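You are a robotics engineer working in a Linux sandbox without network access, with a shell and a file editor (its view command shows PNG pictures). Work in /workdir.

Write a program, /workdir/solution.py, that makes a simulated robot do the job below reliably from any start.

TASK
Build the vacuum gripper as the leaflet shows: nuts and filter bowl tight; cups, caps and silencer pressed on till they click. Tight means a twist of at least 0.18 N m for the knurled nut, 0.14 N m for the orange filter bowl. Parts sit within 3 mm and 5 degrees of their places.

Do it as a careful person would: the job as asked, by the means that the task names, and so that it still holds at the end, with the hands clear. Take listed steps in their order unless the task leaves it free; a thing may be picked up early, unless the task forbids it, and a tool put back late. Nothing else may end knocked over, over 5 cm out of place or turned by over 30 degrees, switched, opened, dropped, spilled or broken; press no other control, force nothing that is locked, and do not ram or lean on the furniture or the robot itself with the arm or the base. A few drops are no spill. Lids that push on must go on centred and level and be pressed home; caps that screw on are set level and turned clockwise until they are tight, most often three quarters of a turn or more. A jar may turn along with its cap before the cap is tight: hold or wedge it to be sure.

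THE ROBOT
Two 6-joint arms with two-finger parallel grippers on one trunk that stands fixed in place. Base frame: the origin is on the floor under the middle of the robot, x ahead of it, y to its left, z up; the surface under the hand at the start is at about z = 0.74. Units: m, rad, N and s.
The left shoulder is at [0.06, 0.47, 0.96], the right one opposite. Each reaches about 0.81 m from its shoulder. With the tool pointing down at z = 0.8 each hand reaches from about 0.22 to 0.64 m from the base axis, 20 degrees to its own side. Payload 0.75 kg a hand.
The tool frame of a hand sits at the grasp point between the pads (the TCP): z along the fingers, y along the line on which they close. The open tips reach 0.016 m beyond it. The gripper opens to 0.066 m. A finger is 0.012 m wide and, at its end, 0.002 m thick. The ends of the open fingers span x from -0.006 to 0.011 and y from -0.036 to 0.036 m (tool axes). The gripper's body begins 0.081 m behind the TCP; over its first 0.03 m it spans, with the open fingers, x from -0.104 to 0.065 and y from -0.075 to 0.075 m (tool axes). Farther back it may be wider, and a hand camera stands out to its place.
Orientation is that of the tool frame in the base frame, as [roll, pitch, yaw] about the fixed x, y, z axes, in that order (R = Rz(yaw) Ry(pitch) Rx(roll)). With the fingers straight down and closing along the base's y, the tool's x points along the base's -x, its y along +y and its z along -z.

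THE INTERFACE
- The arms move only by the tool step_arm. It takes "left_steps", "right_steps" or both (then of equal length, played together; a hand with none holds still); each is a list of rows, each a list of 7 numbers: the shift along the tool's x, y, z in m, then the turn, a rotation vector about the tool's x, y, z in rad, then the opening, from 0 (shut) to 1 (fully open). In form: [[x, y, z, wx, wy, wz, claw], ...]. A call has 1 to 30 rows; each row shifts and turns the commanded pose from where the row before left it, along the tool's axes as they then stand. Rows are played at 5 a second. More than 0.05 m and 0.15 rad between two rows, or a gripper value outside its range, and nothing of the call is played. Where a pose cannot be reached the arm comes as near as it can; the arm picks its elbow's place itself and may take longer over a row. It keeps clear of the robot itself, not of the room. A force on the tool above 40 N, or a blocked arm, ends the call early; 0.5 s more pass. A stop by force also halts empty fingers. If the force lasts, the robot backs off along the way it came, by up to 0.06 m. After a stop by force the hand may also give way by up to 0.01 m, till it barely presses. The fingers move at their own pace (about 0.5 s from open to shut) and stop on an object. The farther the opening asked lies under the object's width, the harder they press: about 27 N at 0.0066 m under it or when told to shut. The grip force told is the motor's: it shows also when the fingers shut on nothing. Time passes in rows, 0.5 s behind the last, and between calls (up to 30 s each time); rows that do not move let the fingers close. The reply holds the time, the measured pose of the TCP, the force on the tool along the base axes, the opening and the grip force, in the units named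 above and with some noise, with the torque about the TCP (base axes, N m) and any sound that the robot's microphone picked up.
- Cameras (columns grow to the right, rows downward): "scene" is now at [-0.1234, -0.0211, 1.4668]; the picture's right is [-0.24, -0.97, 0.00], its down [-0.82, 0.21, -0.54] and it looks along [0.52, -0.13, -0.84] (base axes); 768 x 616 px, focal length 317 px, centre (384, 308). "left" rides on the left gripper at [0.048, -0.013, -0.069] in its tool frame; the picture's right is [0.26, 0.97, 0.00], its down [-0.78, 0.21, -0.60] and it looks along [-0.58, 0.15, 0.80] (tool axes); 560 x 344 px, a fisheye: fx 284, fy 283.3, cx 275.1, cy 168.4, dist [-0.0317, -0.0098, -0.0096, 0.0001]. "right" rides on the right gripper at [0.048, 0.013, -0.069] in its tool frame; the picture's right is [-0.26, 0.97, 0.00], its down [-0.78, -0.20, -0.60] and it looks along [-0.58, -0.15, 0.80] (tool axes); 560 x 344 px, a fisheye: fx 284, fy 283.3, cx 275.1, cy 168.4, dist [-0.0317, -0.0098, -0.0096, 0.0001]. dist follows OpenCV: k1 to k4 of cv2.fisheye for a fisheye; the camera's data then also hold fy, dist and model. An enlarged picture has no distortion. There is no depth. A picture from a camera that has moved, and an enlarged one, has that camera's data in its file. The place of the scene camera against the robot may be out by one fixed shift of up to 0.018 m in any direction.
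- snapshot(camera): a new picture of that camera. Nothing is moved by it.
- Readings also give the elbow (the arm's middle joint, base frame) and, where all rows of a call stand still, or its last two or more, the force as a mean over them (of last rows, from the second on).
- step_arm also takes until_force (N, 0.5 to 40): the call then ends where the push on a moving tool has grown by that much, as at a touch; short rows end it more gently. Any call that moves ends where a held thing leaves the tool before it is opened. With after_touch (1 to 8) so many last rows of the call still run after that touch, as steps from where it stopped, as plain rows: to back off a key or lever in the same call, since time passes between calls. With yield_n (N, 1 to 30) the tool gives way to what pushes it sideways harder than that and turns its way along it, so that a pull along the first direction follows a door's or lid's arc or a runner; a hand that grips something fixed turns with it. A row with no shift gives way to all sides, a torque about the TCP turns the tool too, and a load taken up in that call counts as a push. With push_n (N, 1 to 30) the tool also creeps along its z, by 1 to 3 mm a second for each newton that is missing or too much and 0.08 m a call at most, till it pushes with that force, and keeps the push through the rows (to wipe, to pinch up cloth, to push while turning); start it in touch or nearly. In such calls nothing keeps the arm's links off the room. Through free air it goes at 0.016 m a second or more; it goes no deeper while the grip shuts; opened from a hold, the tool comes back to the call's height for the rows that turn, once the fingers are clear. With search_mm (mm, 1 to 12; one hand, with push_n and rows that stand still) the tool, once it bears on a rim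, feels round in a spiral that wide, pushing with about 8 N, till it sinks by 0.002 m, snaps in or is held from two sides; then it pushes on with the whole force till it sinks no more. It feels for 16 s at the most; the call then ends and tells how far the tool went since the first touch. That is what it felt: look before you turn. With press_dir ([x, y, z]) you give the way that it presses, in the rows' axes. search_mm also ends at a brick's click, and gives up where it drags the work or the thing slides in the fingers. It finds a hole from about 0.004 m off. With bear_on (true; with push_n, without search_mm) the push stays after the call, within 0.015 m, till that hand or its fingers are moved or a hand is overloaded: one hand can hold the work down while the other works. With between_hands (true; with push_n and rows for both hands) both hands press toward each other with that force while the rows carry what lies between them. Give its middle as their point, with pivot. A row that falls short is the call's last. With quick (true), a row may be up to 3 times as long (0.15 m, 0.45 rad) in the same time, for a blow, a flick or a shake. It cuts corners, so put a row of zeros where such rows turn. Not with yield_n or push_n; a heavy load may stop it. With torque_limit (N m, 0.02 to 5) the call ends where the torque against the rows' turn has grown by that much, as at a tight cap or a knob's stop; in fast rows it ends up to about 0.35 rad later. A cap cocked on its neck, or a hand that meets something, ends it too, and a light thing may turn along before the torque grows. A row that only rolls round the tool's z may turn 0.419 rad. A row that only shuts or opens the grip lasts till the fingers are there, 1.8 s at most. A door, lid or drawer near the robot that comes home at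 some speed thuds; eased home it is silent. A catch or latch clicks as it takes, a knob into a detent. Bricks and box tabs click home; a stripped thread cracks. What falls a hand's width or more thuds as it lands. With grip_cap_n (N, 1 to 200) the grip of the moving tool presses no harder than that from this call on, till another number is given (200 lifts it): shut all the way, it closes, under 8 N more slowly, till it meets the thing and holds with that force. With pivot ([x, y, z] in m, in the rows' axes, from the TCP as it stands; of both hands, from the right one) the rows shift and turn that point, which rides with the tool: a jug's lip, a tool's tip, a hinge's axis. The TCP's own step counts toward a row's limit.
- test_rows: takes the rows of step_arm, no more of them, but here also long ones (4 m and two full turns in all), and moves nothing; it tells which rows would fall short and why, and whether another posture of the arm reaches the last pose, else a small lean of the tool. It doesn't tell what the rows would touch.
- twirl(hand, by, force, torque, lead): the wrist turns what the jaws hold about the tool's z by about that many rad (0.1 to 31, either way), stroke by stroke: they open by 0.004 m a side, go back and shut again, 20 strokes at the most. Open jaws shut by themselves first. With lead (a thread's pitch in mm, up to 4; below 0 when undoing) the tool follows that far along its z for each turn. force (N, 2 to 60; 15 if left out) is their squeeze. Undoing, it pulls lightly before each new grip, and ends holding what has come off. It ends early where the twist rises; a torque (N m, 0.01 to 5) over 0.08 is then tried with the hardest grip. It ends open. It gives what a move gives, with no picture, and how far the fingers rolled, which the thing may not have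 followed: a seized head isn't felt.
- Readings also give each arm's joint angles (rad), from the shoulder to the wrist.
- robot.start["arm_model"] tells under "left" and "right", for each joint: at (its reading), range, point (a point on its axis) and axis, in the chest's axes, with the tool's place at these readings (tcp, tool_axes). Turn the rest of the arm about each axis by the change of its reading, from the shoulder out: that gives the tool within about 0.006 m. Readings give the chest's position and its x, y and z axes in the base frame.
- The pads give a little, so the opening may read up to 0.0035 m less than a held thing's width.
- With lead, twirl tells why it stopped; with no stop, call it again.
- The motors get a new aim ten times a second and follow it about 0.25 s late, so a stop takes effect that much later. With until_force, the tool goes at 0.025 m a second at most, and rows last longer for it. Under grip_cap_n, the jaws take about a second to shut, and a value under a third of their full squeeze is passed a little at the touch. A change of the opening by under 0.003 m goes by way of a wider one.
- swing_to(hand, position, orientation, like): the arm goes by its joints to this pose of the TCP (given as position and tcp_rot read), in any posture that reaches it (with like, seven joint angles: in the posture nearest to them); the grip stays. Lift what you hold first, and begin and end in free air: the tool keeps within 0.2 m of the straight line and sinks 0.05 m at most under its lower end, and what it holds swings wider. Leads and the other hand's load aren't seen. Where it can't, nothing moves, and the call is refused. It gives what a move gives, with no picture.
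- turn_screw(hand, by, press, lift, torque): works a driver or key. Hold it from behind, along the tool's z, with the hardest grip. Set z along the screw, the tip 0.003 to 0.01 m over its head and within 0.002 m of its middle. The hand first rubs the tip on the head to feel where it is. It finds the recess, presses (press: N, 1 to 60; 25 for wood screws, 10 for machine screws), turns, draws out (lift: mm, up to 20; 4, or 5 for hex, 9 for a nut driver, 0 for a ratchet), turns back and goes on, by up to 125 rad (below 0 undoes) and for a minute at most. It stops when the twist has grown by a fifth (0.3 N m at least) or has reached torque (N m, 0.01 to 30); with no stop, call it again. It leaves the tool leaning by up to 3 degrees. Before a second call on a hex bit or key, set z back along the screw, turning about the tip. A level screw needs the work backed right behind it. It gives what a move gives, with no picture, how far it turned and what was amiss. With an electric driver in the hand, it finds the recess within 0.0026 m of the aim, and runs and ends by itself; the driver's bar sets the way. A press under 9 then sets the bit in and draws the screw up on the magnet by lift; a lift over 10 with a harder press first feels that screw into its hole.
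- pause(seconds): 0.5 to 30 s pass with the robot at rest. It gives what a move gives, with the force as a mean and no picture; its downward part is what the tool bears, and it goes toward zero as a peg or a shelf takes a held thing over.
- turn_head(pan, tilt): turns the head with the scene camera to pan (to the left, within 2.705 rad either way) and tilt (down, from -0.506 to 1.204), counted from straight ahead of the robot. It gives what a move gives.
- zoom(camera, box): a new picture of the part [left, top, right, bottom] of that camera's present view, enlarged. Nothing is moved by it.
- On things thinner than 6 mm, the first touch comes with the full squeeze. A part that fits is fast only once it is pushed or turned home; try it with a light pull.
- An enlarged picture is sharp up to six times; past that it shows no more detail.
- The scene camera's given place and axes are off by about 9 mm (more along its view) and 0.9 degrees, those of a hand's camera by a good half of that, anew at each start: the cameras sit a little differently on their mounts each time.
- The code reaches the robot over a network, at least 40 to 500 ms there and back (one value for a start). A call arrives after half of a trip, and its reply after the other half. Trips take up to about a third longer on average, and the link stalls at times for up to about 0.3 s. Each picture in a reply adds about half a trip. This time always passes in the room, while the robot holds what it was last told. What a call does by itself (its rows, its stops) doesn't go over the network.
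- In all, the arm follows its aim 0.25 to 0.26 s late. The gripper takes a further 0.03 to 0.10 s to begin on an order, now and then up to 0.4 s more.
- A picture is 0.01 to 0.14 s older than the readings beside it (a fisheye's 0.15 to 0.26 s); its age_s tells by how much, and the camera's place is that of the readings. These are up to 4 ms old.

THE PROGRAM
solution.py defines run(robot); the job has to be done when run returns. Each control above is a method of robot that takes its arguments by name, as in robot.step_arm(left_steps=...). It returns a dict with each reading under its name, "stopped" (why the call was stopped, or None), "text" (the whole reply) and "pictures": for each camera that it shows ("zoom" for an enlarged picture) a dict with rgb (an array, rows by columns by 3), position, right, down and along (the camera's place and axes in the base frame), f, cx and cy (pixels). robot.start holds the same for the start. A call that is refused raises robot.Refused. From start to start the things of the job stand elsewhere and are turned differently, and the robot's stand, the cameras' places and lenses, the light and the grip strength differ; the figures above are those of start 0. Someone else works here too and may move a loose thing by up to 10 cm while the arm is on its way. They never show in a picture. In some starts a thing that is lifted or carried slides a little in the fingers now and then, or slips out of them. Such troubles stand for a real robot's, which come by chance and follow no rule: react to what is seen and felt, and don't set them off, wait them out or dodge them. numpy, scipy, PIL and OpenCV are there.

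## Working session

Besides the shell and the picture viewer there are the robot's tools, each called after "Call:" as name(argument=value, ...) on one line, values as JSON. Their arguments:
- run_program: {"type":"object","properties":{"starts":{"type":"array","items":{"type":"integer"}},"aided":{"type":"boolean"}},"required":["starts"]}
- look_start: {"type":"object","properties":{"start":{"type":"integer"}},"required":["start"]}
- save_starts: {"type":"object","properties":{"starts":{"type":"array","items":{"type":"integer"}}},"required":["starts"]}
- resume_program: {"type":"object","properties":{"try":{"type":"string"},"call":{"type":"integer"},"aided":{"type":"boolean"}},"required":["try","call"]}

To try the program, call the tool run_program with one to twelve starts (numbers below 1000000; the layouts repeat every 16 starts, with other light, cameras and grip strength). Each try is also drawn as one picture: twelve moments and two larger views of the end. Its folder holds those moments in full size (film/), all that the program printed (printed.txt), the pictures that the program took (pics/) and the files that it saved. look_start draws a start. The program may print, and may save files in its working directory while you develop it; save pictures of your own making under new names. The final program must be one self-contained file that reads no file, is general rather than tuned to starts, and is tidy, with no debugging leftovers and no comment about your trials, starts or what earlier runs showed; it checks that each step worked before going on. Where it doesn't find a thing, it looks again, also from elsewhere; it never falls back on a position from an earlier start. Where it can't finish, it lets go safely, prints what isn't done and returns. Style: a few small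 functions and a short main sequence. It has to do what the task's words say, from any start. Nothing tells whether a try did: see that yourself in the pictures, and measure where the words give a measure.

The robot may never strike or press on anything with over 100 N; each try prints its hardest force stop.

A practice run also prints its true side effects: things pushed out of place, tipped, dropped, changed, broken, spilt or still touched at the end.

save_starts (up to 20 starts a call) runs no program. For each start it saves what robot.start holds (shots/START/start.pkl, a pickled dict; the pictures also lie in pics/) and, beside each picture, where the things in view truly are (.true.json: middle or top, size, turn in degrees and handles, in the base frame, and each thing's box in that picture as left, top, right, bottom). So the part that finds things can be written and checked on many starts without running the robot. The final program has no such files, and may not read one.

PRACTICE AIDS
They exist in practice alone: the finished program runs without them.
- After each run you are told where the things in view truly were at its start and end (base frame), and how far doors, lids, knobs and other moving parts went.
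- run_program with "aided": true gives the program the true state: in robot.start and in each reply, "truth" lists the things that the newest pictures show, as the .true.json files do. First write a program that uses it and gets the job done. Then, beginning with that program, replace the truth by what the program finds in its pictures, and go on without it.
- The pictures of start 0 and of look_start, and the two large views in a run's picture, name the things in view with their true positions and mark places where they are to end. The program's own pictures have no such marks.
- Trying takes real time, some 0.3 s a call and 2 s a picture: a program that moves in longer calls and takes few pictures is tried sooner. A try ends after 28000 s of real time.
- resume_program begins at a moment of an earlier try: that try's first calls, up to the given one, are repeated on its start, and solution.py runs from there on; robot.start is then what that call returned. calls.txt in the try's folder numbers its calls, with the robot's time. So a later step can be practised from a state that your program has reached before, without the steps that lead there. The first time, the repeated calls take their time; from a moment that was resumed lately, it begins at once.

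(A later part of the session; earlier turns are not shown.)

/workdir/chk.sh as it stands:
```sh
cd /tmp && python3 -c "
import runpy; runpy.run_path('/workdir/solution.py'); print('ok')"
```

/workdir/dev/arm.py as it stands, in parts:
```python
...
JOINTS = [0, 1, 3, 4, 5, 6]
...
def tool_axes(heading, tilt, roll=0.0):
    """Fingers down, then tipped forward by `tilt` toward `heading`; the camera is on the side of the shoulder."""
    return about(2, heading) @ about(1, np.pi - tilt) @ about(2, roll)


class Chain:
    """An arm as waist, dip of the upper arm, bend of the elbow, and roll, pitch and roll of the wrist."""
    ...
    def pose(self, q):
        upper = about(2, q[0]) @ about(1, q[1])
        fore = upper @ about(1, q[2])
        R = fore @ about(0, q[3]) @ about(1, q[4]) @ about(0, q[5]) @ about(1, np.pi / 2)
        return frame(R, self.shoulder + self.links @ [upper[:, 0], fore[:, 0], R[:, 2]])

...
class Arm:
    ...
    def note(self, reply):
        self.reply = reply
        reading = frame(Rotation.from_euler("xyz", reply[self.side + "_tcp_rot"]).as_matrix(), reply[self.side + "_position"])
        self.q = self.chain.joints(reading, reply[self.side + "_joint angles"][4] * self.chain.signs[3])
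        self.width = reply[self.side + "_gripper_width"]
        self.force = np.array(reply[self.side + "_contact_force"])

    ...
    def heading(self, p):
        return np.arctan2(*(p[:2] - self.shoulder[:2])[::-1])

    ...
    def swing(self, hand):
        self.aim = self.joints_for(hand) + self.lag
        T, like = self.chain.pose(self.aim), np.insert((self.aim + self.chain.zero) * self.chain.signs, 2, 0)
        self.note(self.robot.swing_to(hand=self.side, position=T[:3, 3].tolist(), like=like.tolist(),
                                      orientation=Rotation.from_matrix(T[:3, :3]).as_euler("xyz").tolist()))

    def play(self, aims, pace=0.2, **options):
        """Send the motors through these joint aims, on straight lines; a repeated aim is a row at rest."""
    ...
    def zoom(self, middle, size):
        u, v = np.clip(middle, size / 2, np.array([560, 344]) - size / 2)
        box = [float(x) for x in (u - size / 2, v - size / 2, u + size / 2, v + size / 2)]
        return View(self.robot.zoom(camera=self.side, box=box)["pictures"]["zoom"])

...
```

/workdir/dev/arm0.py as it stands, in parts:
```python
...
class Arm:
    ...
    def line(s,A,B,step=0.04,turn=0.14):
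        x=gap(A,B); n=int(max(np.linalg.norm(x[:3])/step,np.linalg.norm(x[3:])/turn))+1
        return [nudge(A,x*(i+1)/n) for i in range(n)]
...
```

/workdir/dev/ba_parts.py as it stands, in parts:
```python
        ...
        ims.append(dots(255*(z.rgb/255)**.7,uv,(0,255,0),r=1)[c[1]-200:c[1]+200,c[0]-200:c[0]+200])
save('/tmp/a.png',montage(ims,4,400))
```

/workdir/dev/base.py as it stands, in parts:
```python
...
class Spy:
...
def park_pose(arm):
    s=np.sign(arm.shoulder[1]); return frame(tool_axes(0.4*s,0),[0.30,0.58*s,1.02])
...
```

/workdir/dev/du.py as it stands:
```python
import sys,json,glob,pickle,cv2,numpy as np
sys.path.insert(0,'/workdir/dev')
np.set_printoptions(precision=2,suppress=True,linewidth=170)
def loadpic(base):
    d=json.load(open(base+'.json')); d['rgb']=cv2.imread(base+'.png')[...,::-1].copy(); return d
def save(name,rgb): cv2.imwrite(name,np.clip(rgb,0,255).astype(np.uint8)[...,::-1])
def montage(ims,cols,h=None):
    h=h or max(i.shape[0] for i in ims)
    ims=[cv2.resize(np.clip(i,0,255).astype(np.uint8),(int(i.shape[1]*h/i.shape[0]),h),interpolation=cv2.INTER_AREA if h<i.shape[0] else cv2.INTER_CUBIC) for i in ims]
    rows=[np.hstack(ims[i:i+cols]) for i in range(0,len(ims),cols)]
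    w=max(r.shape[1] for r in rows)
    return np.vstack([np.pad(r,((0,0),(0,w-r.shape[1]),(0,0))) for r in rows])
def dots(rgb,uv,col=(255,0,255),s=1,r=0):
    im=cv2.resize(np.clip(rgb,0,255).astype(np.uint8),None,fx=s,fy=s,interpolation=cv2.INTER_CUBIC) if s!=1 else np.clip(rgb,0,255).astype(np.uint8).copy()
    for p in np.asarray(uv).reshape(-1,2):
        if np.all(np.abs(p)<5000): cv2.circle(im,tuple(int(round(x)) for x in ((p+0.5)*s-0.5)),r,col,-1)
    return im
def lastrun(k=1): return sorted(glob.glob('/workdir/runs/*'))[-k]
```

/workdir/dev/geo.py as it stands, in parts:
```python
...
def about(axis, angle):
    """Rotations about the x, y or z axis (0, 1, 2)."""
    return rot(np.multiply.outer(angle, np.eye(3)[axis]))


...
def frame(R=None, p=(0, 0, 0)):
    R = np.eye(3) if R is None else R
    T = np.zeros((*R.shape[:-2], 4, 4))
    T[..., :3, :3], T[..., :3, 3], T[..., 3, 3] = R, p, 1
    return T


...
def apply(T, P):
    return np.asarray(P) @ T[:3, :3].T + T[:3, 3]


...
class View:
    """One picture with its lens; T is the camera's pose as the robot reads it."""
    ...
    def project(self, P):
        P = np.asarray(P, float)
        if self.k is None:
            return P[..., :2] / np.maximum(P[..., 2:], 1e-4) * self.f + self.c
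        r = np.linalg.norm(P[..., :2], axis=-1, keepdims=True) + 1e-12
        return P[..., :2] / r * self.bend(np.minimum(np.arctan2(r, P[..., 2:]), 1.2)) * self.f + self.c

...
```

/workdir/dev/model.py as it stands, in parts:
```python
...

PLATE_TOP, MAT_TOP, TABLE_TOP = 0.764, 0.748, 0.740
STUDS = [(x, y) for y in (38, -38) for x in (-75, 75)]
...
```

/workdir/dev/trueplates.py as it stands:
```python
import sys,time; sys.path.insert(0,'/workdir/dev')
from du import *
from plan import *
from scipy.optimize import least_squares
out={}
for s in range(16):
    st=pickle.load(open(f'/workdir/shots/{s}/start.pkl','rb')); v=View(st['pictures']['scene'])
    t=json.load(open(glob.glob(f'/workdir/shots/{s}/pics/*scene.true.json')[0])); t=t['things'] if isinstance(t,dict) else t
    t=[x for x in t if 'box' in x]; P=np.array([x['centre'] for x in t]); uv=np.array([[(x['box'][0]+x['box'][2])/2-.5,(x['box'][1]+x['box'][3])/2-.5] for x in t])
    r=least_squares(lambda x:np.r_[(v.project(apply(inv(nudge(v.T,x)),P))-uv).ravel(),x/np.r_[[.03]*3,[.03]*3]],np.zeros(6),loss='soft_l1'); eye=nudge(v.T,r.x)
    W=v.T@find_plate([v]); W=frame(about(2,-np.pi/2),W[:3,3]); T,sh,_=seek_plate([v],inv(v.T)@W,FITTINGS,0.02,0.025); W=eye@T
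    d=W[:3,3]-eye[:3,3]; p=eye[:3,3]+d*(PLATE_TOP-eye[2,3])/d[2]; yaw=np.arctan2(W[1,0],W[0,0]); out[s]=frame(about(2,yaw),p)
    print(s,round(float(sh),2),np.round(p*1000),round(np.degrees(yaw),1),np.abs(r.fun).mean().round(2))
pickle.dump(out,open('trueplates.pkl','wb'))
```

```bash
cd /workdir && for r in 010_start12 011_start12 012_start12; do echo == $r; cat runs/$r/solution.py | cut -c1-260 | head -30; wc -l runs/$r/log.txt; done; tail -40 runs/011_start12/log.txt | cut -c1-200
```

```text
== 010_start12
import sys; sys.path.insert(0,'/workdir/dev')
from base import *
def run(robot):
    b=setup(robot); D={'close':[],'settle':[],'plate':b.plate}; rng=np.random.default_rng(0)
    truth=robot.start['truth']; truth=truth['things'] if isinstance(truth,dict) else truth
    for a in b.arms:
        calibrate(b,a)
        for i in range(8):
            p=apply(b.plate,[rng.uniform(-.08,.08),rng.uniform(-.05,.05),0.075]); turn=rng.uniform(-.4,.4)
            for tilt in np.arange(0,1,0.05):
                H=frame(tool_axes(a.heading(p)+turn,tilt),p)
                if a.reaches(H): break
            top=nudge(H,[0,0,0.03,0,0,0]); mid=nudge(H,[0,0,0.012,0,0,0]); q=a.joints_for(top)
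            a.play([a.aim_for(q-RUN_UP*[1,0,1,1,1,1]),a.aim_for(q,q-RUN_UP*[1,-1,1,1,1,1])]); out=[a.miss(top)[:3]*1000]
            a.move(mid); out.append(a.miss(mid)[:3]*1000)
            for k in range(4):
                a.move(H); out.append(a.miss(H)[:3]*1000)
            log('settle',round(tilt,2),*[o.round(1) for o in out],np.degrees(a.miss(H)[3:]).round(1))
            if i%2==0: look_at_plate(b,a)
        done=set()
        for t in sorted(truth,key=lambda t:np.linalg.norm(np.array(t['centre'])-a.shoulder)):
            p=np.array(t['centre'])
            if t['name'] in done or np.linalg.norm((p-a.shoulder)[:2])>0.56 or t['tilt']>1: continue
            done.add(t['name']); p=p+(b.plate[:3,3]-[0.49,-0.07,0.764])*0
            for tilt,dist in ((-0.3,0.13),(0.2,0.13),(0.65,0.14)):
                H=a.viewpoint(p,tool_axes(a.heading(p),tilt),dist)
                if not a.reaches(H): continue
                a.move(nudge(a.hand,[0,0,0.03,0,0,0]),nudge(H,[0,0,0.03,0,0,0]),H,H); v=a.snapshot(); z=a.zoom(v.project(apply(inv(a.eye),p)),150)
                D['close'].append((t,a.eye,v,z,a.mount))
        a.move(nudge(a.hand,[0,0,0.1,0,0,0])); a.swing(park_pose(a))
41 runs/010_start12/log.txt
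== 011_start12
import sys; sys.path.insert(0,'/workdir/dev')
from base import *
def run(robot):
    robot=Spy(robot); b=setup(robot); D={'close':[],'settle':[],'plate':b.plate}; rng=np.random.default_rng(0)
    truth=robot.start['truth']; truth=truth['things'] if isinstance(truth,dict) else truth
    for a in b.arms:
        calibrate(b,a); log(a.reply['text'])
        n=0
        while n<6:
            p=apply(b.plate,[rng.uniform(-.08,.08),rng.uniform(-.05,.05),0.10]); turn=rng.uniform(-.4,.4)
            for tilt in np.arange(0,0.75,0.05):
                H=frame(tool_axes(a.heading(p)+turn,tilt),p)
                if a.reaches(H): break
            else: continue
            n+=1; top=nudge(H,[0,0,0.012,0,0,0]); a.move(top); a.trace=[]; a.settle(top,[0,0,-0.012],0.0); a.move(H,pace=0.02)
            log('settle',round(tilt,2),*[(o[:3]*1000).round(1) for o in a.trace],'->',(a.miss(H)[:3]*1000).round(1),np.degrees(a.miss(H)[3:]).round(1),'lag',(a.lag*1000).round())
            if n%2==0: look_at_plate(b,a)
        if a.side=='left':
            robot.loud=True
            p=apply(b.plate,[-0.2,-0.05,0.05]); top=frame(tool_axes(a.heading(p),0.3),p); a.opening=0.0; a.move(nudge(top,[0,0,0.06,0,0,0]),top)
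            for name,kw in (('until',dict(until_force=6)),('push',dict(push_n=10,press_dir=list(top[:3,:3].T@-UP))),('search',dict(push_n=15,search_mm=3,press_dir=list(top[:3,:3].T@-UP))),('plain',{})):
                a.swing(top); a.settle(top,[0,0,-0.01]); lag=a.lag.copy(); H=nudge(top,[0,0,-0.046,0,0,0]); a.move(H); F0=a.force
                if name in ('until','plain'): a.move(nudge(top,[0,0,-0.07,0,0,0]),pace=0.02,**kw)
                else: a.play([a.aim]*6,**kw)
                log(name,'F0',F0,'F',a.force,'at',a.miss(top)[:3]*1000,'q',(a.aim-a.q)*1000); a.play([a.aim]*4); log(' rest',a.force,a.miss(top)[:3]*1000)
                q=a.joints_for(top); way=np.where(a.joints_for(nudge(top,[0,0,-0.01,0,0,0]),q)>=q,1,-1); a.play([q+lag,q+lag-way*RUN_UP,q+lag],pace=0.1); log(' back',-a.miss(top)[:3]*1000,-np.degrees(a.miss(top)[3:]))
            robot.loud=False; a.opening=0.066; a.swing(nudge(top,[0,0,0.1,0,0,0]))
        done=set()
        for t in sorted(truth,key=lambda t:np.linalg.norm(np.array(t['centre'])-a.shoulder)):
            p=np.array(t['centre'])
== 012_start12
import sys; sys.path.insert(0,'/workdir/dev')
from base import *
def run(robot):
    robot=Spy(robot); b=setup(robot); D={'close':[],'settle':[],'plate':b.plate}; rng=np.random.default_rng(0)
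    truth=robot.start['truth']; truth=truth['things'] if isinstance(truth,dict) else truth
    for a in b.arms:
        calibrate(b,a); log(a.reply['text'])
        n=0
        while n<6:
            p=apply(b.plate,[rng.uniform(-.08,.08),rng.uniform(-.05,.05),0.10]); turn=rng.uniform(-.4,.4)
            for tilt in np.arange(0,0.75,0.05):
                H=frame(tool_axes(a.heading(p)+turn,tilt),p)
                if a.reaches(H): break
            else: continue
            n+=1; top=nudge(H,[0,0,0.012,0,0,0]); a.move(top); a.trace=[]; a.settle(top,[0,0,-0.012],0.0); a.move(H,pace=0.02)
            log('settle',round(tilt,2),*[(o[:3]*1000).round(1) for o in a.trace],'->',(a.miss(H)[:3]*1000).round(1),np.degrees(a.miss(H)[3:]).round(1),'lag',(a.lag*1000).round())
            if n%2==0: look_at_plate(b,a)
        if a.side=='left':
            robot.loud=True
            p=apply(b.plate,[-0.2,-0.05,0.05]); top=frame(tool_axes(a.heading(p),0.3),p); a.opening=0.0; a.move(nudge(top,[0,0,0.06,0,0,0]),top)
            for name,kw in (('until',dict(until_force=6)),('push',dict(push_n=10,press_dir=list(top[:3,:3].T@-UP))),('search',dict(push_n=15,search_mm=3,press_dir=list(top[:3,:3].T@-UP))),('plain',{})):
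                a.swing(top); a.settle(top,[0,0,-0.01]); lag=a.lag.copy(); H=nudge(top,[0,0,-0.046,0,0,0]); a.move(H); F0=a.force
                if name in ('until','plain'): a.move(nudge(top,[0,0,-0.07,0,0,0]),pace=0.02,**kw)
                else: a.play([a.aim]*6,**kw)
                log(name,'F0',F0,'F',a.force,'at',a.miss(top)[:3]*1000,'q',(a.aim-a.q)*1000); a.play([a.aim]*4); log(' rest',a.force,a.miss(top)[:3]*1000)
                q=a.joints_for(top); way=np.where(a.joints_for(nudge(top,[0,0,-0.01,0,0,0]),q)>=q,1,-1); a.play([q+lag,q+lag-way*RUN_UP,q+lag],pace=0.1); log(' back',-a.miss(top)[:3]*1000,-np.degrees(a.miss(top)[3:]))
            robot.loud=False; a.opening=0.066; a.swing(nudge(top,[0,0,0.1,0,0,0]))
        done=set()
        for t in sorted(truth,key=lambda t:np.linalg.norm(np.array(t['centre'])-a.shoulder)):
            p=np.array(t['centre'])
5 runs/012_start12/log.txtwc: runs/011_start12/log.txt: No such file or directory
tail: cannot open 'runs/011_start12/log.txt' for reading: No such file or directory
```

View /workdir/runs/016_start12/film.png

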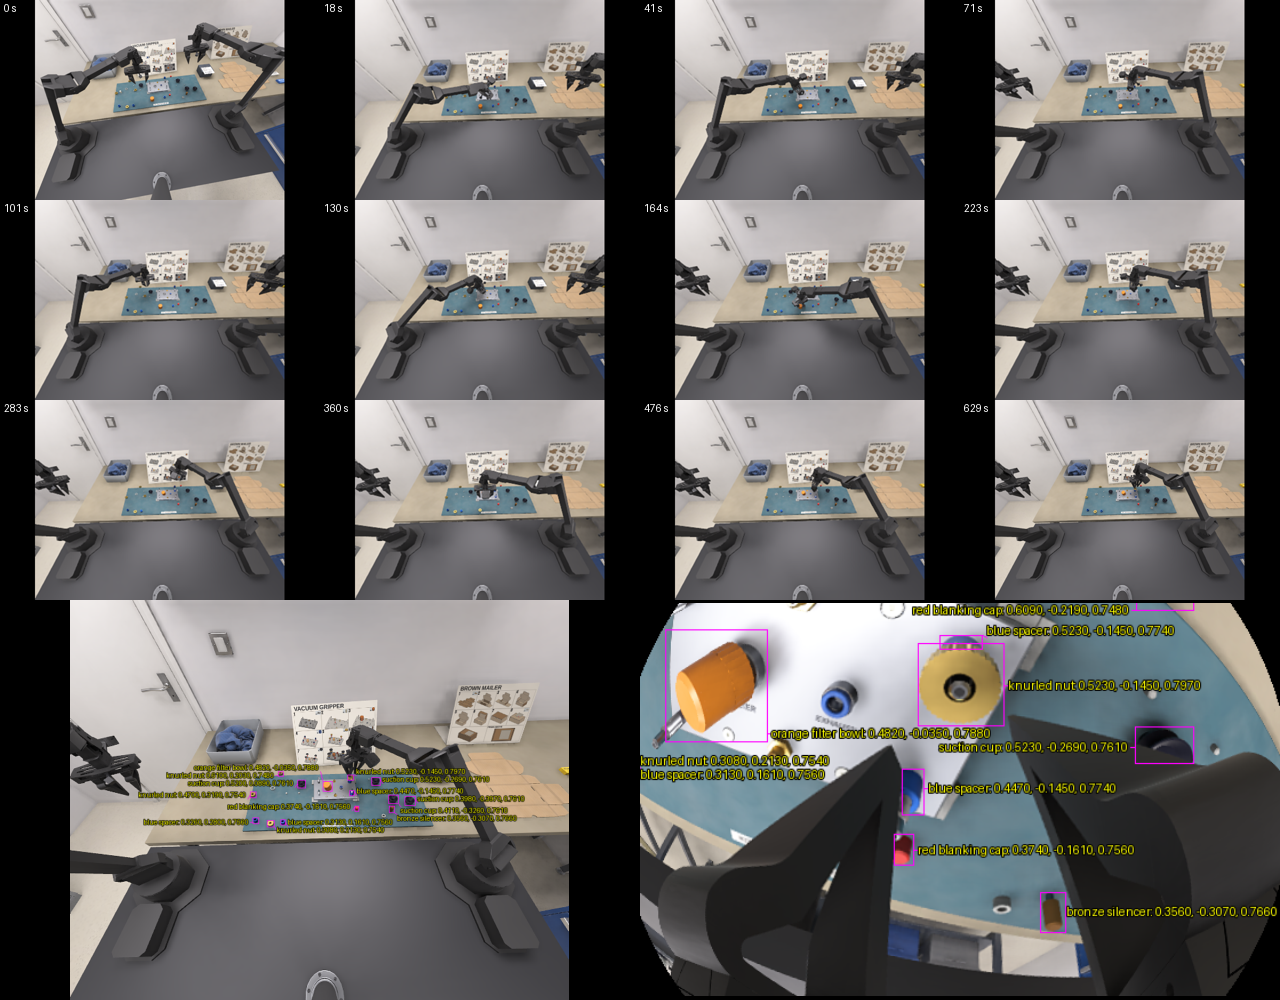

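```bash
cd /workdir && sed -i 's/PLATE_TOP, MAT_TOP, TABLE_TOP = 0.764/PLATE_TOP, MAT_TOP, TABLE_TOP = 0.766/' dev/model.py && (cd dev && python3 trueplates.py >/dev/null) && cp solution.py dev/exp_job1.py
cat > solution.py <<'E'
import sys,os; sys.path.insert(0,'/workdir/dev')
from base import *
def run(robot):
    robot=Spy(robot); D=[]
    for side,p,tilt in (('left',[0.5,0.0,0.87],0.45),('right',[0.45,-0.15,0.87],0.0)):
        a=Arm(robot,side,frame(None,[0.5,0,0.76])); s=1 if side=='left' else -1
        if side=='left':
            o=Arm(robot,'right',frame(None,[0.5,0,0.76])); o.swing(park_pose(o))
        H=frame(tool_axes(a.heading(np.array(p)),tilt),p); a.swing(H); q0=a.aim.copy()
        def rec(tag): D.append((side,tag,robot.clock,a.aim.copy(),a.q.copy(),np.array(a.reply[side+'_joint angles']),a.force.copy()))
        def rows(*qs): a.play([np.array(q) for q in qs],pace=0.24)
        W=np.array([1,1,-1,1,1,1.])
        rows(q0-0.04*W,q0-0.04*W); rec('start')
        for k in list(range(-40,40,2))+list(range(40,-42,-2)): rows(q0+k*0.001*W); rec('stair')
        for n in (1,3,8):
            for i in range(4):
                rows(q0-0.05*W,q0-0.05*W,*[q0-0.05*W*(1-(j+1)/n) for j in range(n)]); rec(f'run{n}')
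                if i==0:
                    for _ in range(2): a.note(robot.pause(seconds=0.5)); rec(f'run{n}p')
        for sg in (1,-1,1,-1):
            rows(q0+0.05*sg*W,*[q0+W*sg*0.04*(1-j/14)*(-1)**(j+1) for j in range(14) for _ in range(2)],q0); rec('dither')
        a.swing(park_pose(a))
    pickle.dump(D,open('D.pkl','wb'))
E
sh chk.sh
```

```text
ok
```

Call:
run_program(starts=[12], aided=true)

```text
start 12: the program ran to its end; ended at 265 s after 221 calls; force stops 0; side effects: none; picture: runs/017_start12/film.png
truly, at the start (base frame, m): blue spacer middle [0.592, -0.152, 0.756], turned 124.0 degrees; blue spacer middle [0.313, 0.161, 0.756], turned 95.0 degrees; blue spacer middle [0.356, -0.112, 0.756], turned 79.0 degrees; blue spacer middle [0.326, 0.28, 0.756], turned 164.0 degrees; filter cartridge middle [0.475, 0.278, 0.761], turned -18.0 degrees; knurled nut middle [0.308, 0.213, 0.754], turned 45.0 degrees; suction cup middle [0.398, -0.397, 0.761], turned -132.0 degrees; knurled nut middle [0.61, 0.203, 0.748], turned -107.0 degrees; suction cup middle [0.523, -0.269, 0.761], turned 109.0 degrees; knurled nut middle [0.48, 0.143, 0.754], turned -59.0 degrees; suction cup middle [0.52, 0.089, 0.761], turned 10.0 degrees; knurled nut middle [0.47, 0.319, 0.754], turned 150.0 degrees; suction cup middle [0.411, -0.326, 0.761], turned -132.0 degrees; red blanking cap middle [0.374, -0.161, 0.756], turned 63.0 degrees; orange filter bowl middle [0.349, -0.001, 0.764], turned -68.0 degrees; bronze silencer middle [0.356, -0.307, 0.766], turned -54.0 degrees
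truly, at the end (base frame, m): blue spacer middle [0.592, -0.152, 0.756], turned 124.0 degrees; blue spacer middle [0.313, 0.161, 0.756], turned 95.0 degrees; blue spacer middle [0.356, -0.112, 0.756], turned 79.0 degrees; blue spacer middle [0.326, 0.28, 0.756], turned 164.0 degrees; filter cartridge middle [0.475, 0.278, 0.761], turned -18.0 degrees; knurled nut middle [0.308, 0.213, 0.754], turned 45.0 degrees; suction cup middle [0.398, -0.397, 0.761], turned -132.0 degrees; knurled nut middle [0.61, 0.203, 0.748], turned -107.0 degrees; suction cup middle [0.523, -0.269, 0.761], turned 109.0 degrees; knurled nut middle [0.48, 0.143, 0.754], turned -59.0 degrees; suction cup middle [0.52, 0.089, 0.761], turned 10.0 degrees; knurled nut middle [0.47, 0.319, 0.754], turned 150.0 degrees; suction cup middle [0.411, -0.326, 0.761], turned -132.0 degrees; red blanking cap middle [0.609, -0.219, 0.748], turned -60.0 degrees; red blanking cap middle [0.374, -0.161, 0.756], turned 63.0 degrees; orange filter bowl middle [0.349, -0.001, 0.764], turned -68.0 degrees
```

```bash
cd /workdir && cat > /tmp/t.py <<'E'
import sys; sys.path.insert(0,'/workdir/dev')
from du import *
D=pickle.load(open('/workdir/runs/017_start12/D.pkl','rb'))
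im=np.full((700,1800,3),255,np.uint8)
for r,side in enumerate(('left','right')):
    d=[x for x in D if x[0]==side]; st=[x for x in d if x[1]=='stair']; q0=st[20][3]; print(side,q0)
    A=np.array([x[3]-q0 for x in st])*1000; Q=np.array([x[4]-q0 for x in st])*1000
    for j in range(6):
        o=np.array([150+300*j,175+350*r]); m=Q[:,j].mean()
        cv2.line(im,tuple(o-[130,0]),tuple(o+[130,0]),(200,200,200)); cv2.line(im,tuple(o-[0,160]),tuple(o+[0,160]),(200,200,200)); cv2.putText(im,f'j{j} mean {m:.1f}',tuple(o-[130,150]),0,.5,(0,0,0))
        for k in range(-40,41,10): cv2.line(im,tuple(o+[-4,int(3.5*k)]),tuple(o+[4,int(3.5*k)]),(150,150,150))
        for i in range(len(A)): cv2.circle(im,tuple((o+[3.5*A[i,j],-3.5*(Q[i,j]-m)]).astype(int)),2,(255,0,0) if i<40 else (0,0,255),-1)
    for x in d:
        if x[1]!='stair': print(' ',x[1],((x[4]-x[3])*1000).round(1),x[6])
save('/tmp/a.png',im)
E
python3 /tmp/t.py
```

```text
left [-0.82 -0.51  0.71 -0.    0.92  0.  ]
  start [-5.2 44.3 -4.9  7.3 10.3 -3.7] [ 14.  -16.7  -2.2]
  run1 [  0.3   9.2   9.5   0.9   3.2 -10.1] [-11.  11.   0.]
  run1p [-1.  10.   8.4  0.6  4.6 -9.3] [-7.8  8.8  0.7]
  run1p [-1.2 10.4  7.7  0.7  4.9 -9.4] [-5.8  6.9  0.8]
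  run1 [ 4.9 16.1 -7.7 -6.1 12.6 -4.4] [-11.9  13.5  -0.1]
  run1 [ 8.5 14.2 -0.7 -4.3  6.6  2.4] [-12.2  14.1   0.9]
  run1 [ 4.8  5.9 12.8 -3.9  3.3 -3.1] [-11.6  13.2  -0.5]
  run3 [-3.2  3.3 18.7  0.7 -1.  -9.5] [-12.8  12.4  -0.2]
  run3p [-3.5  5.8 12.2  2.3  3.  -8.9] [-12.9  12.6   0.4]
  run3p [-3.3  6.4 11.8  2.2  2.8 -8.7] [-12.   12.5   0.9]
  run3 [-2.3  4.9 14.7 -3.3  2.3 -4.4] [-12.7  13.1   0.7]
  run3 [-0.2 12.7  5.2 -8.3  3.  -5.9] [-13.5  13.5   0.2]
  run3 [-1.6 12.6 10.4 -1.2 -4.  -5. ] [-12.9  13.2   0.1]
  run8 [-1.4  7.8 17.7 -2.3 -3.5 -6.9] [-10.8  10.6   0.9]
  run8p [-1.4  8.2 17.1 -1.5 -3.2 -6.6] [-7.7  7.9  1.2]
  run8p [-1.8  8.3 17.2 -0.1 -3.5 -7.8] [-5.6  7.3  0.9]
  run8 [-1.9 11.4  7.8 -2.6  4.7 -1.8] [-12.3  13.1   1.2]
  run8 [ -2.5  11.7   7.2   0.1   5.  -10.2] [-12.8  13.3   0.2]
  run8 [-0.9  7.6 14.8 -5.6 -3.5  1. ] [-10.5  11.7  -0.4]
  dither [-0.4 30.5  1.9 -0.9 10.6 -1.5] [-5.8  5.4 -2.8]
  dither [-0.1 30.5  0.9  0.2  8.6 -1.8] [ 5.1 -5.1 -1.8]
  dither [-0.6 22.6 -0.4  3.7 10.8 -5.3] [-9.5 11.5 -1. ]
  dither [ 0.4 29.1 -1.8 -2.3 12.7 -2.6] [-4.3  3.7 -2.1]
right [ 0.69 -0.75  1.08  0.    1.23 -0.  ]
  start [-1.7 38.7 -3.4  2.8  5.4  7.2] [13.1  8.4 -1.6]
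  run1 [ 3.9  6.  12.4 -7.1 -0.4 -3.2] [-10.3  -7.6   0.5]
  run1p [ 1.4  5.9 12.9 -3.9 -1.8 -2.7] [-6.7 -6.3  0.8]
  run1p [ 1.6  6.1 12.5 -3.9 -1.6 -2.6] [-5.8 -5.4  0.8]
  run1 [ 2.5  1.7 19.4 -5.  -9.1 -7.2] [-10.5  -6.7  -0.1]
  run1 [ 2.5  3.4 11.  -3.9 -2.4 -3.7] [-10.2  -7.8  -0.3]
  run1 [  2.7   1.1  22.1  -6.  -11.3  -2.7] [-9.4 -7.7 -0.7]
  run3 [  0.3  -0.7  24.8  -6.  -10.1  -1.2] [-10.   -8.4  -0.3]
  run3p [ 0.3 -0.3 23.9 -6.  -9.7 -1.1] [-9.3 -8.3 -0.5]
  run3p [ 0.3  0.2 23.1 -6.  -9.3 -0.1] [-8.3 -7.4  0.9]
  run3 [ -0.7   0.8  27.3  -3.9 -16.1  -3.9] [-9.9 -8.2  0.5]
  run3 [ 0.6  3.1 20.  -8.2 -6.2 -4.1] [-10.   -8.5   0.8]
  run3 [ 0.2  2.3 19.4 -3.9 -6.7 -4. ] [-10.5  -7.6   0.4]
  run8 [-1.5  9.7  5.7 -1.7  4.6  0.5] [-10.7  -8.1   0.6]
  run8p [-1.2 10.   4.8 -1.7  5.2  0.8] [-8.6 -8.9 -0.1]
  run8p [-1.2 10.5  3.9 -1.7  5.6  0.9] [-8.7 -7.5 -0.4]
  run8 [-1.4 11.5  7.8 -1.8 -2.3 -3.3] [-9.5 -8.7  0.2]
  run8 [-1.3  6.4 17.3 -2.8 -9.7 -0.9] [-9.6 -8.2  0.5]
  run8 [ 0.9  9.2 12.6 -3.8 -3.8  3.6] [-9.9 -7.8 -0.2]
  dither [ 4.8 23.9  6.4 -3.7 -2.3  3.6] [ 6.   6.2 -0.2]
  dither [-0.5 26.2  4.4  1.7 -2.6  0.4] [ 8.6  7.6 -0.3]
  dither [ 2.3 19.7  0.4  1.8  2.8  3.2] [5.5 3.5 1.5]
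  dither [ 2.6 28.5  6.1 -3.6 -1.5  6.3] [ 3.1  2.8 -2.2]
```

View /tmp/a.png

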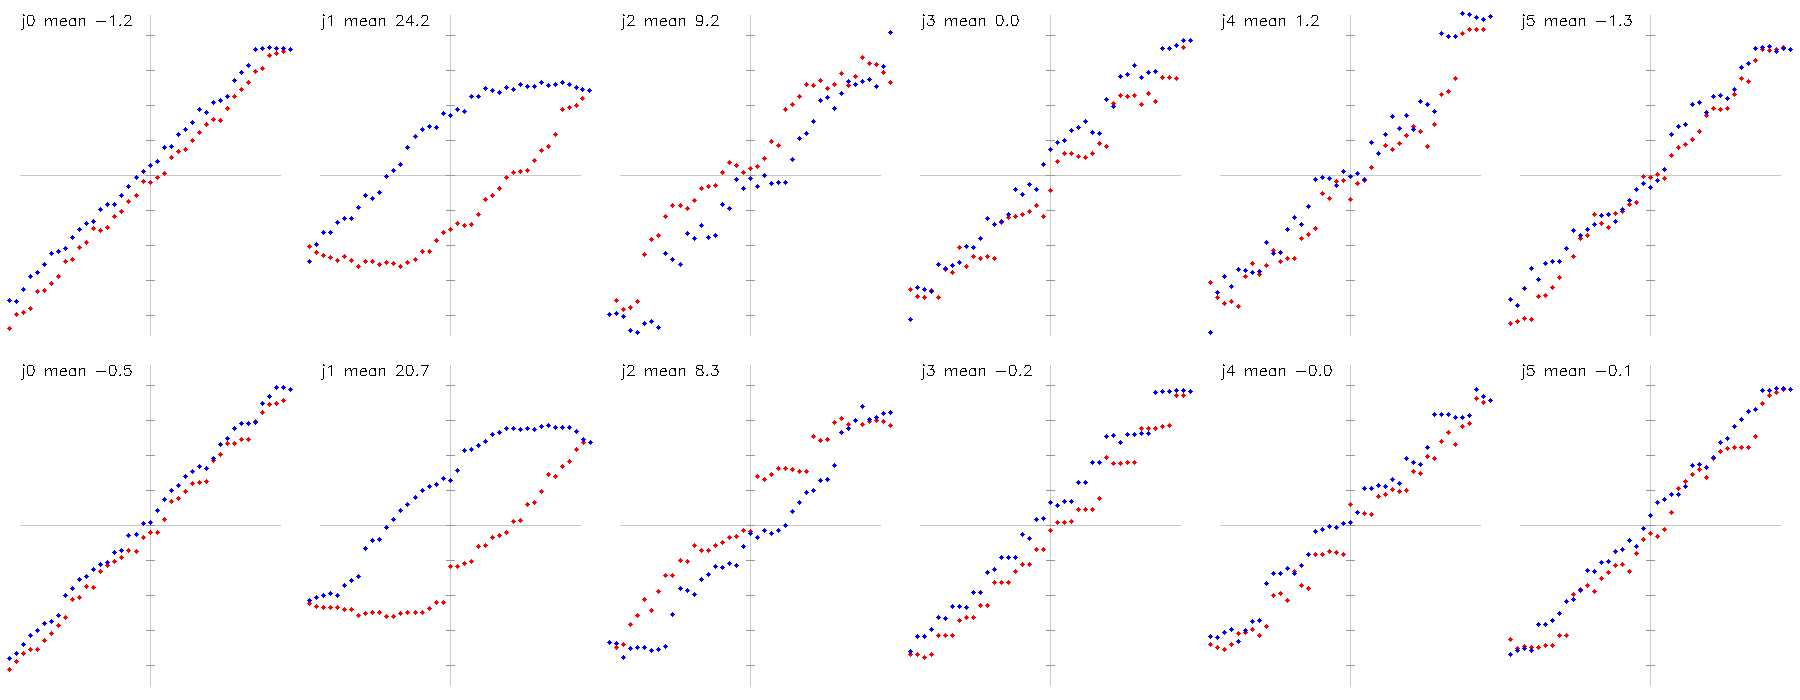

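```bash
cd /workdir && cat > /tmp/t.py <<'E'
import sys; sys.path.insert(0,'/workdir/dev')
from du import *
from arm import *
st0=pickle.load(open('/workdir/shots/12/start.pkl','rb'))
D=pickle.load(open('/workdir/runs/017_start12/D.pkl','rb'))
for r,side in enumerate(('left','right')):
    ch=Chain(st0['arm_model'][side],st0['chest position'])
    d=[x for x in D if x[0]==side]
    E=np.array([x[5][JOINTS]*ch.signs-ch.zero-x[4] for x in d])*1000; print(side,'joint reading - q: mean',E.mean(0),'sd',E.std(0),'third joint',np.ptp([x[5][2] for x in d]))
    for x in d:
        if x[1] in ('run1','run3','run8','dither'):
            g=gap(ch.pose(x[3]),ch.pose(x[4])); R=about(2,x[3][0]); print(' ',x[1],g[:3]@R*1000,g[3:]@R*1000)
    if r==0:
        for x in [x for x in d if x[1]=='stair'][14:40]: print(((x[5][JOINTS]*ch.signs-ch.zero-x[3])*1000).round(0),((x[4]-x[3])*1000).round(0),x[6])
E
python3 /tmp/t.py
```

```text
left joint reading - q: mean [-0.17  0.03 -0.01  0.07  0.93  0.62] sd [0.64 0.85 1.5  1.23 1.25 1.26] third joint 0.0
  run1 [-3.77  0.34 -9.83] [-3.37 21.98  9.23]
  run1 [-1.92  2.17 -8.53] [-7.92 20.95 10.1 ]
  run1 [-2.36  4.77 -9.43] [-3.34 19.99  7.23]
  run1 [-4.27  2.45 -8.93] [-5.18 21.97  8.38]
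  run3 [-4.69 -1.95 -9.13] [-3.32 20.99  5.23]
  run3 [-4.47 -2.02 -8.93] [-5.11 21.99  2.38]
  run3 [ -3.    -1.47 -10.43] [-10.61  20.94   6.83]
  run3 [ -3.01  -1.19 -11.73] [-3.29 18.99  3.23]
  run8 [ -4.43  -1.24 -11.43] [-5.15 21.98  5.38]
  run8 [ -3.85  -1.64 -10.73] [-3.27 24.    0.24]
  run8 [ -3.78  -1.57 -10.73] [-4.26 23.98  6.81]
  run8 [ -3.71  -1.5  -10.23] [-5.08 19.   -0.62]
  dither [ -5.44  -0.42 -21.23] [-1.49 43.    1.1 ]
  dither [ -4.82  -0.05 -20.73] [-0.57 40.    1.51]
  dither [ -4.05   0.19 -15.33] [ 1.4  33.    3.43]
  dither [ -4.75  -0.11 -19.13] [-3.36 39.99  3.26]
[-4. 11. 17.  0. -2. -2.] [-4. 11. 17. -0. -4. -4.] [-9.3 10.6 -0.9]
[-3.  9. 19. -2. -4. -2.] [-3. 10. 18. -2. -4. -2.] [-3.8  2.5  0.7]
[-3. 11. 11. -4.  4. -2.] [-4. 10. 10. -3.  4. -4.] [-9.2  9.   0.8]
[-3.  9. 13. -6.  2. -1.] [-3.  8. 13. -4.  1. -4.] [-11.8  13.3   0.2]
[-4. 10.  9. -6.  4. -1.] [-3.  9. 10. -5.  3. -5.] [-12.6  13.6  -0.1]
[-2. 10. 10. -8.  2. -0.] [ -1.  10.  10. -10.   2.   0.] [-12.9  13.3   0.8]
[-4. 10. 12. -3. -5. -2.] [-3.  9. 11. -4. -6. -2.] [ 1.8 -4.3  3.9]
[-4.  8. 15.  3. -4. -4.] [-4.  8. 12.  2. -3. -3.] [-6.8  7.2  1.4]
[-5.  6. 16.  1. -4. -6.] [-5.  6. 16.  2. -4. -6.] [-6.2  7.3  2.4]
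[-3.  4. 18. -1. -3. -1.] [-2.  4. 19.  0. -3. -2.] [-10.4  11.4   1.1]
[-3.  5. 18. -3.  1. -1.] [-3.  5. 18. -3. -1. -1.] [-7.1  6.7  1.6]
[-5.  7. 18. -5. -1. -3.] [-4.  7. 16. -5. -0. -3.] [-13.1  13.1   0.1]
[-4.  7. 20. -7. -3. -2.] [-3.  6. 18. -6. -3. -3.] [-12.9  13.7   0.6]
[-2.  6. 19. -7. -2. -0.] [-3.  6. 19. -5. -4. -3.] [-12.7  12.7   1. ]
[-3.  8. 15. -9. -1. -0.] [-3.  8. 18. -8. -4. -0.] [-13.9  13.7   0.5]
[-5.  8. 17.  3. -3. -1.] [-4.  7. 18.  3. -3. -0.] [-7.7  8.3  0.9]
[-7.  6. 19.  3. -5. -3.] [-6.  5. 20.  3. -6. -3.] [-6.9  6.4  0.9]
[ -5.   4.  21.   1. -10.  -5.] [ -4.   4.  22.   0. -13.  -4.] [ 2.9 -3.4  2.8]
[-2.  3. 23. -3. -9. -0.] [-3.  4. 21. -1. -8. -2.] [-12.   12.    1.4]
[-4.  7. 18. -5. -0. -0.] [-3.  5. 18. -6. -2.  0.] [-5.6  5.1  1.4]
[-2.  5. 19. -7. -2. -0.] [-3.  4. 19. -5. -3. -3.] [-12.1  13.4   0.2]
[-3.  6. 19. -9. -1.  1.] [-2.  6. 16. -9. -1.  2.] [-11.1  12.    1.8]
[-3. 11.  5. -4. 11.  1.] [-3. 11.  5. -4. 10.  3.] [-13.4  13.5   0.2]
[-1. 11.  5. -4.  9.  1.] [-1. 10.  5. -6.  9.  0.] [-8.1  7.9  0.8]
[-3.  9.  7. -6.  7. -1.] [-3.  8.  7. -8.  7. -1.] [-2.6  2.8  2.7]
[-5.  9.  9. -1.  7. -1.] [-4.  8. 11. -2.  5. -3.] [-12.9  12.5   1.5]
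right joint reading - q: mean [-0.17  0.17  0.33  0.09  0.86 -0.83] sd [0.63 0.74 1.17 0.86 1.25 1.05] third joint 0.0
  run1 [-4.21  0.62 -6.5 ] [-6.68 17.97  9.53]
  run1 [-4.19  0.34 -6.3 ] [-4.66 11.97 11.5 ]
  run1 [-3.14  0.51 -4.8 ] [-3.64 11.99  7.49]
  run1 [-4.53  0.23 -6.8 ] [-5.64 11.98  7.5 ]
  run3 [-5.41 -0.99 -6.6 ] [-5.62 13.99  3.51]
  run3 [-5.11 -1.1  -8.1 ] [-3.62 11.99  4.49]
  run3 [-5.1  -1.24 -7.2 ] [-7.66 16.97  7.53]
  run3 [-4.73 -0.64 -6.6 ] [-3.63 14.99  5.5 ]
  run8 [-3.55 -1.09 -6.5 ] [-1.58 20.   -1.52]
  run8 [-2.98 -1.03 -8.  ] [-1.61 17.    2.48]
  run8 [-3.89 -1.2  -8.1 ] [-2.6  14.    0.49]
  run8 [-3.91 -0.27 -8.2 ] [-3.58 18.   -1.5 ]
  dither [ -3.83   1.72 -13.9 ] [-3.63 28.    2.52]
  dither [ -3.38   0.06 -14.5 ] [ 1.61 28.   -1.55]
  dither [ -2.59   1.49 -10.1 ] [ 1.61 23.   -1.55]
  dither [ -4.35   0.61 -16.1 ] [-3.55 33.   -2.47]
```

```bash
cd /workdir && ls runs/016_start12/pics | tr '\n' ' ' | cut -c1-900; cat > /tmp/t.py <<'E'
import sys; sys.path.insert(0,'/workdir/dev')
from du import *
fs=sorted(glob.glob('/workdir/runs/016_start12/pics/*.png'))
fs=[f for f in fs if 55<=int(f.split('/')[-1][:3])<=200 and 'zoom' not in f] or fs
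print(len(fs))
E
python3 /tmp/t.py
```

```text
000_left.json 000_left.png 000_right.json 000_right.png 000_scene.json 000_scene.png 003_zoom.json 003_zoom.png 007_zoom.json 007_zoom.png 009_scene.json 009_scene.png 010_zoom.json 010_zoom.png 015_left.json 015_left.png 019_left.json 019_left.png 022_left.json 022_left.png 026_left.json 026_left.png 030_left.json 030_left.png 034_left.json 034_left.png 041_right.json 041_right.png 045_right.json 045_right.png 049_right.json 049_right.png 052_right.json 052_right.png 057_right.json 057_right.png 061_right.json 061_right.png 066_zoom.json 066_zoom.png 075_left.json 075_left.png 081_left.json 081_left.png 087_left.json 087_left.png 095_left.json 095_left.png 099_left.json 099_left.png 104_zoom.json 104_zoom.png 113_right.json 113_right.png 118_right.json 118_right.png 121_right.json 121_right.png 125_right.json 125_right.png 129_zoom.json 129_zoom.png 138_right.json 138_right.png 144_righ
21
```

```bash
cd /workdir && cat > /tmp/t.py <<'E'
import sys; sys.path.insert(0,'/workdir/dev')
from du import *
P='/workdir/runs/016_start12/pics/'
fs=['066_zoom','075_left','087_left','095_left','118_right','144_right']
save('/tmp/a.png',montage([cv2.imread(P+f+'.png')[...,::-1] for f in fs],3,400))
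f=sorted(glob.glob('/workdir/runs/016_start4/pics/*zoom.png'))[-1]
save('/tmp/b.png',cv2.imread(f)[...,::-1])
E
python3 /tmp/t.py
```

```text
(no output)
```

View /tmp/a.png

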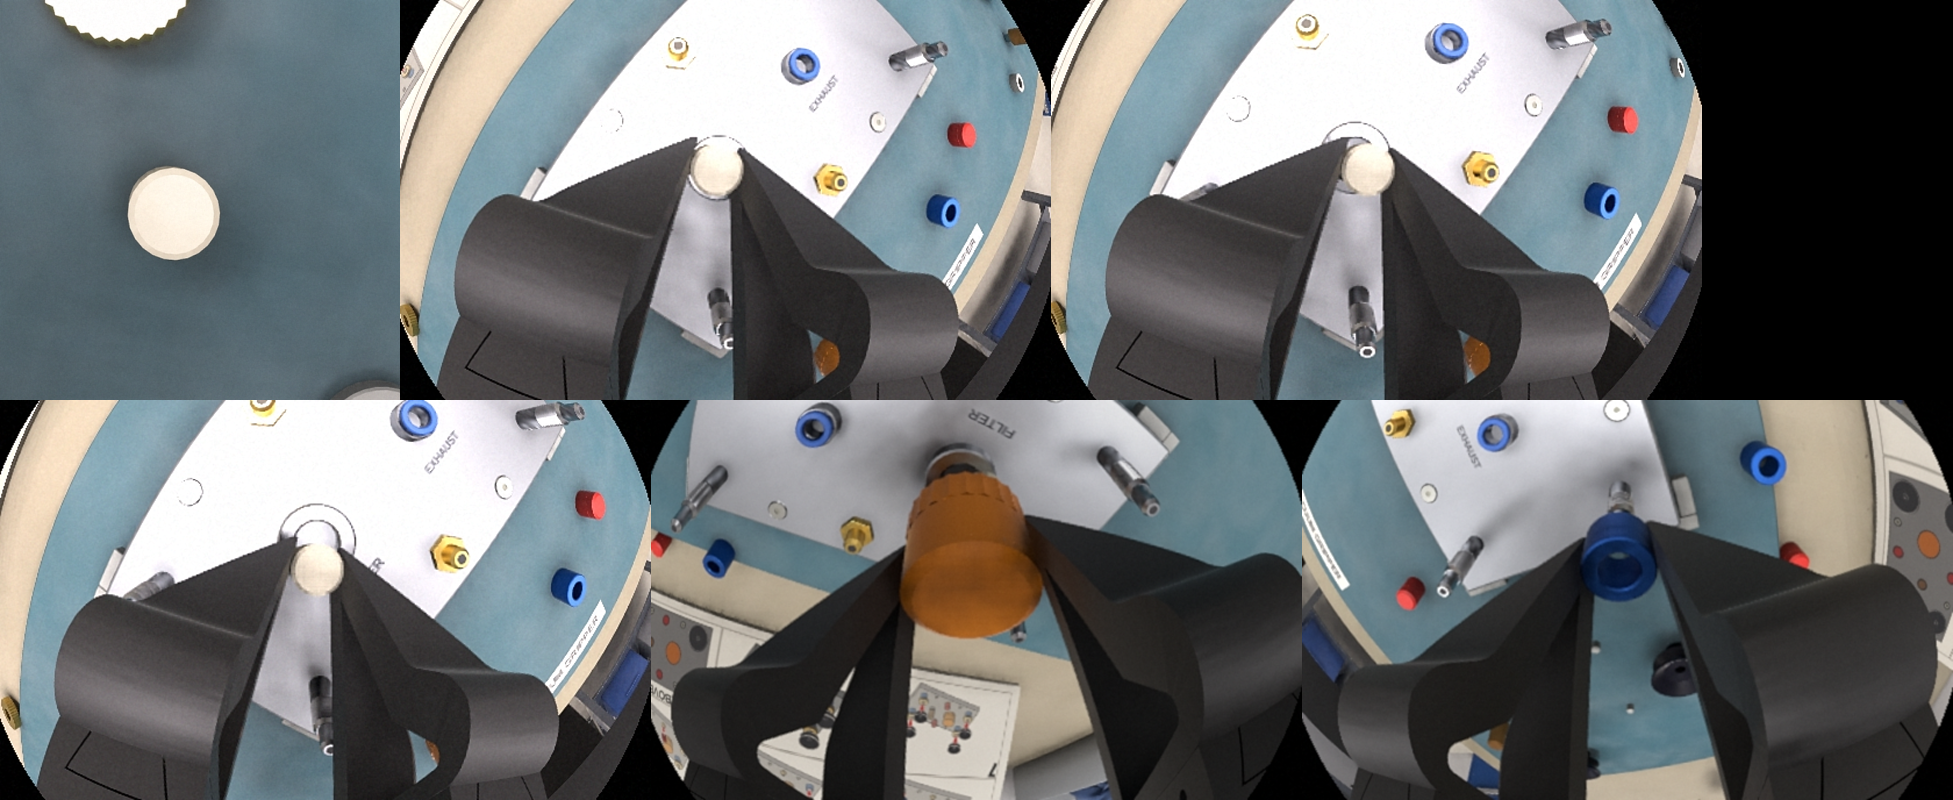

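View /tmp/b.png

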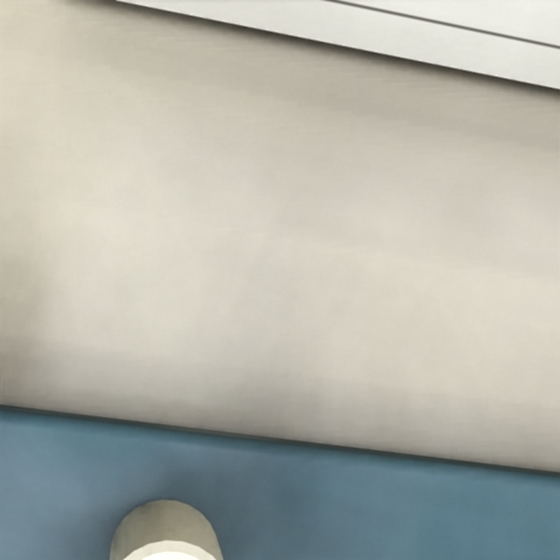

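```bash
cd /workdir && cat > /tmp/t.py <<'E'
import sys; sys.path.insert(0,'/workdir/dev')
from du import *
from arm import *
f=sorted(glob.glob('/workdir/runs/016_start4/pics/*zoom.png'))[-1]; d=loadpic(f[:-4]); v=View(d); print({k:d[k] for k in d if k!='rgb'})
print(v.project(apply(inv(v.T),[0.584,0.129,0.761])))
E
python3 /tmp/t.py; head -4 runs/016_start4/log.txt; tail -5 runs/016_start4/calls.txt; grep cal runs/016_start4/log.txt
```

```text
{'position': [0.6213, 0.1329, 0.9017], 'right': [0.1334, -0.9825, 0.1299], 'down': [-0.9817, -0.1129, 0.1535], 'along': [-0.1362, -0.148, -0.9796], 'f': 1105.9, 'cx': 311.9, 'cy': 451.2, 'age_s': 0.227}
[161.72 569.83]
fingers 1.0 [ 38.84 -15.03 -61.14]
fingers 0.9794922 [ 39.84  15.48 -63.06]
plate 0.8509639 [ 0.52 -0.18  0.79]
  plate view 0.4 [13.65 -5.4   0.28] [-0.24 -9.34  0.81] sd [0.21 0.28 0.72]
44 73.3 s step_arm
45 75.5 s swing_to
46 83.0 s step_arm
47 85.4 s step_arm
48 85.7 s zoom
cal [ 0.   0.   0.   0.   0.   0.   0.   0.   0.   0.   0.   0.   3.3  0.  -1.   0.   0.   0. ]
cal [ 21.5   -3.38  -2.72  -2.14  -0.98   5.33  -1.59   1.49  -2.18 -12.38 -36.52 -49.13   3.47   0.49  -0.7   -0.47   1.88  -3.52]
```

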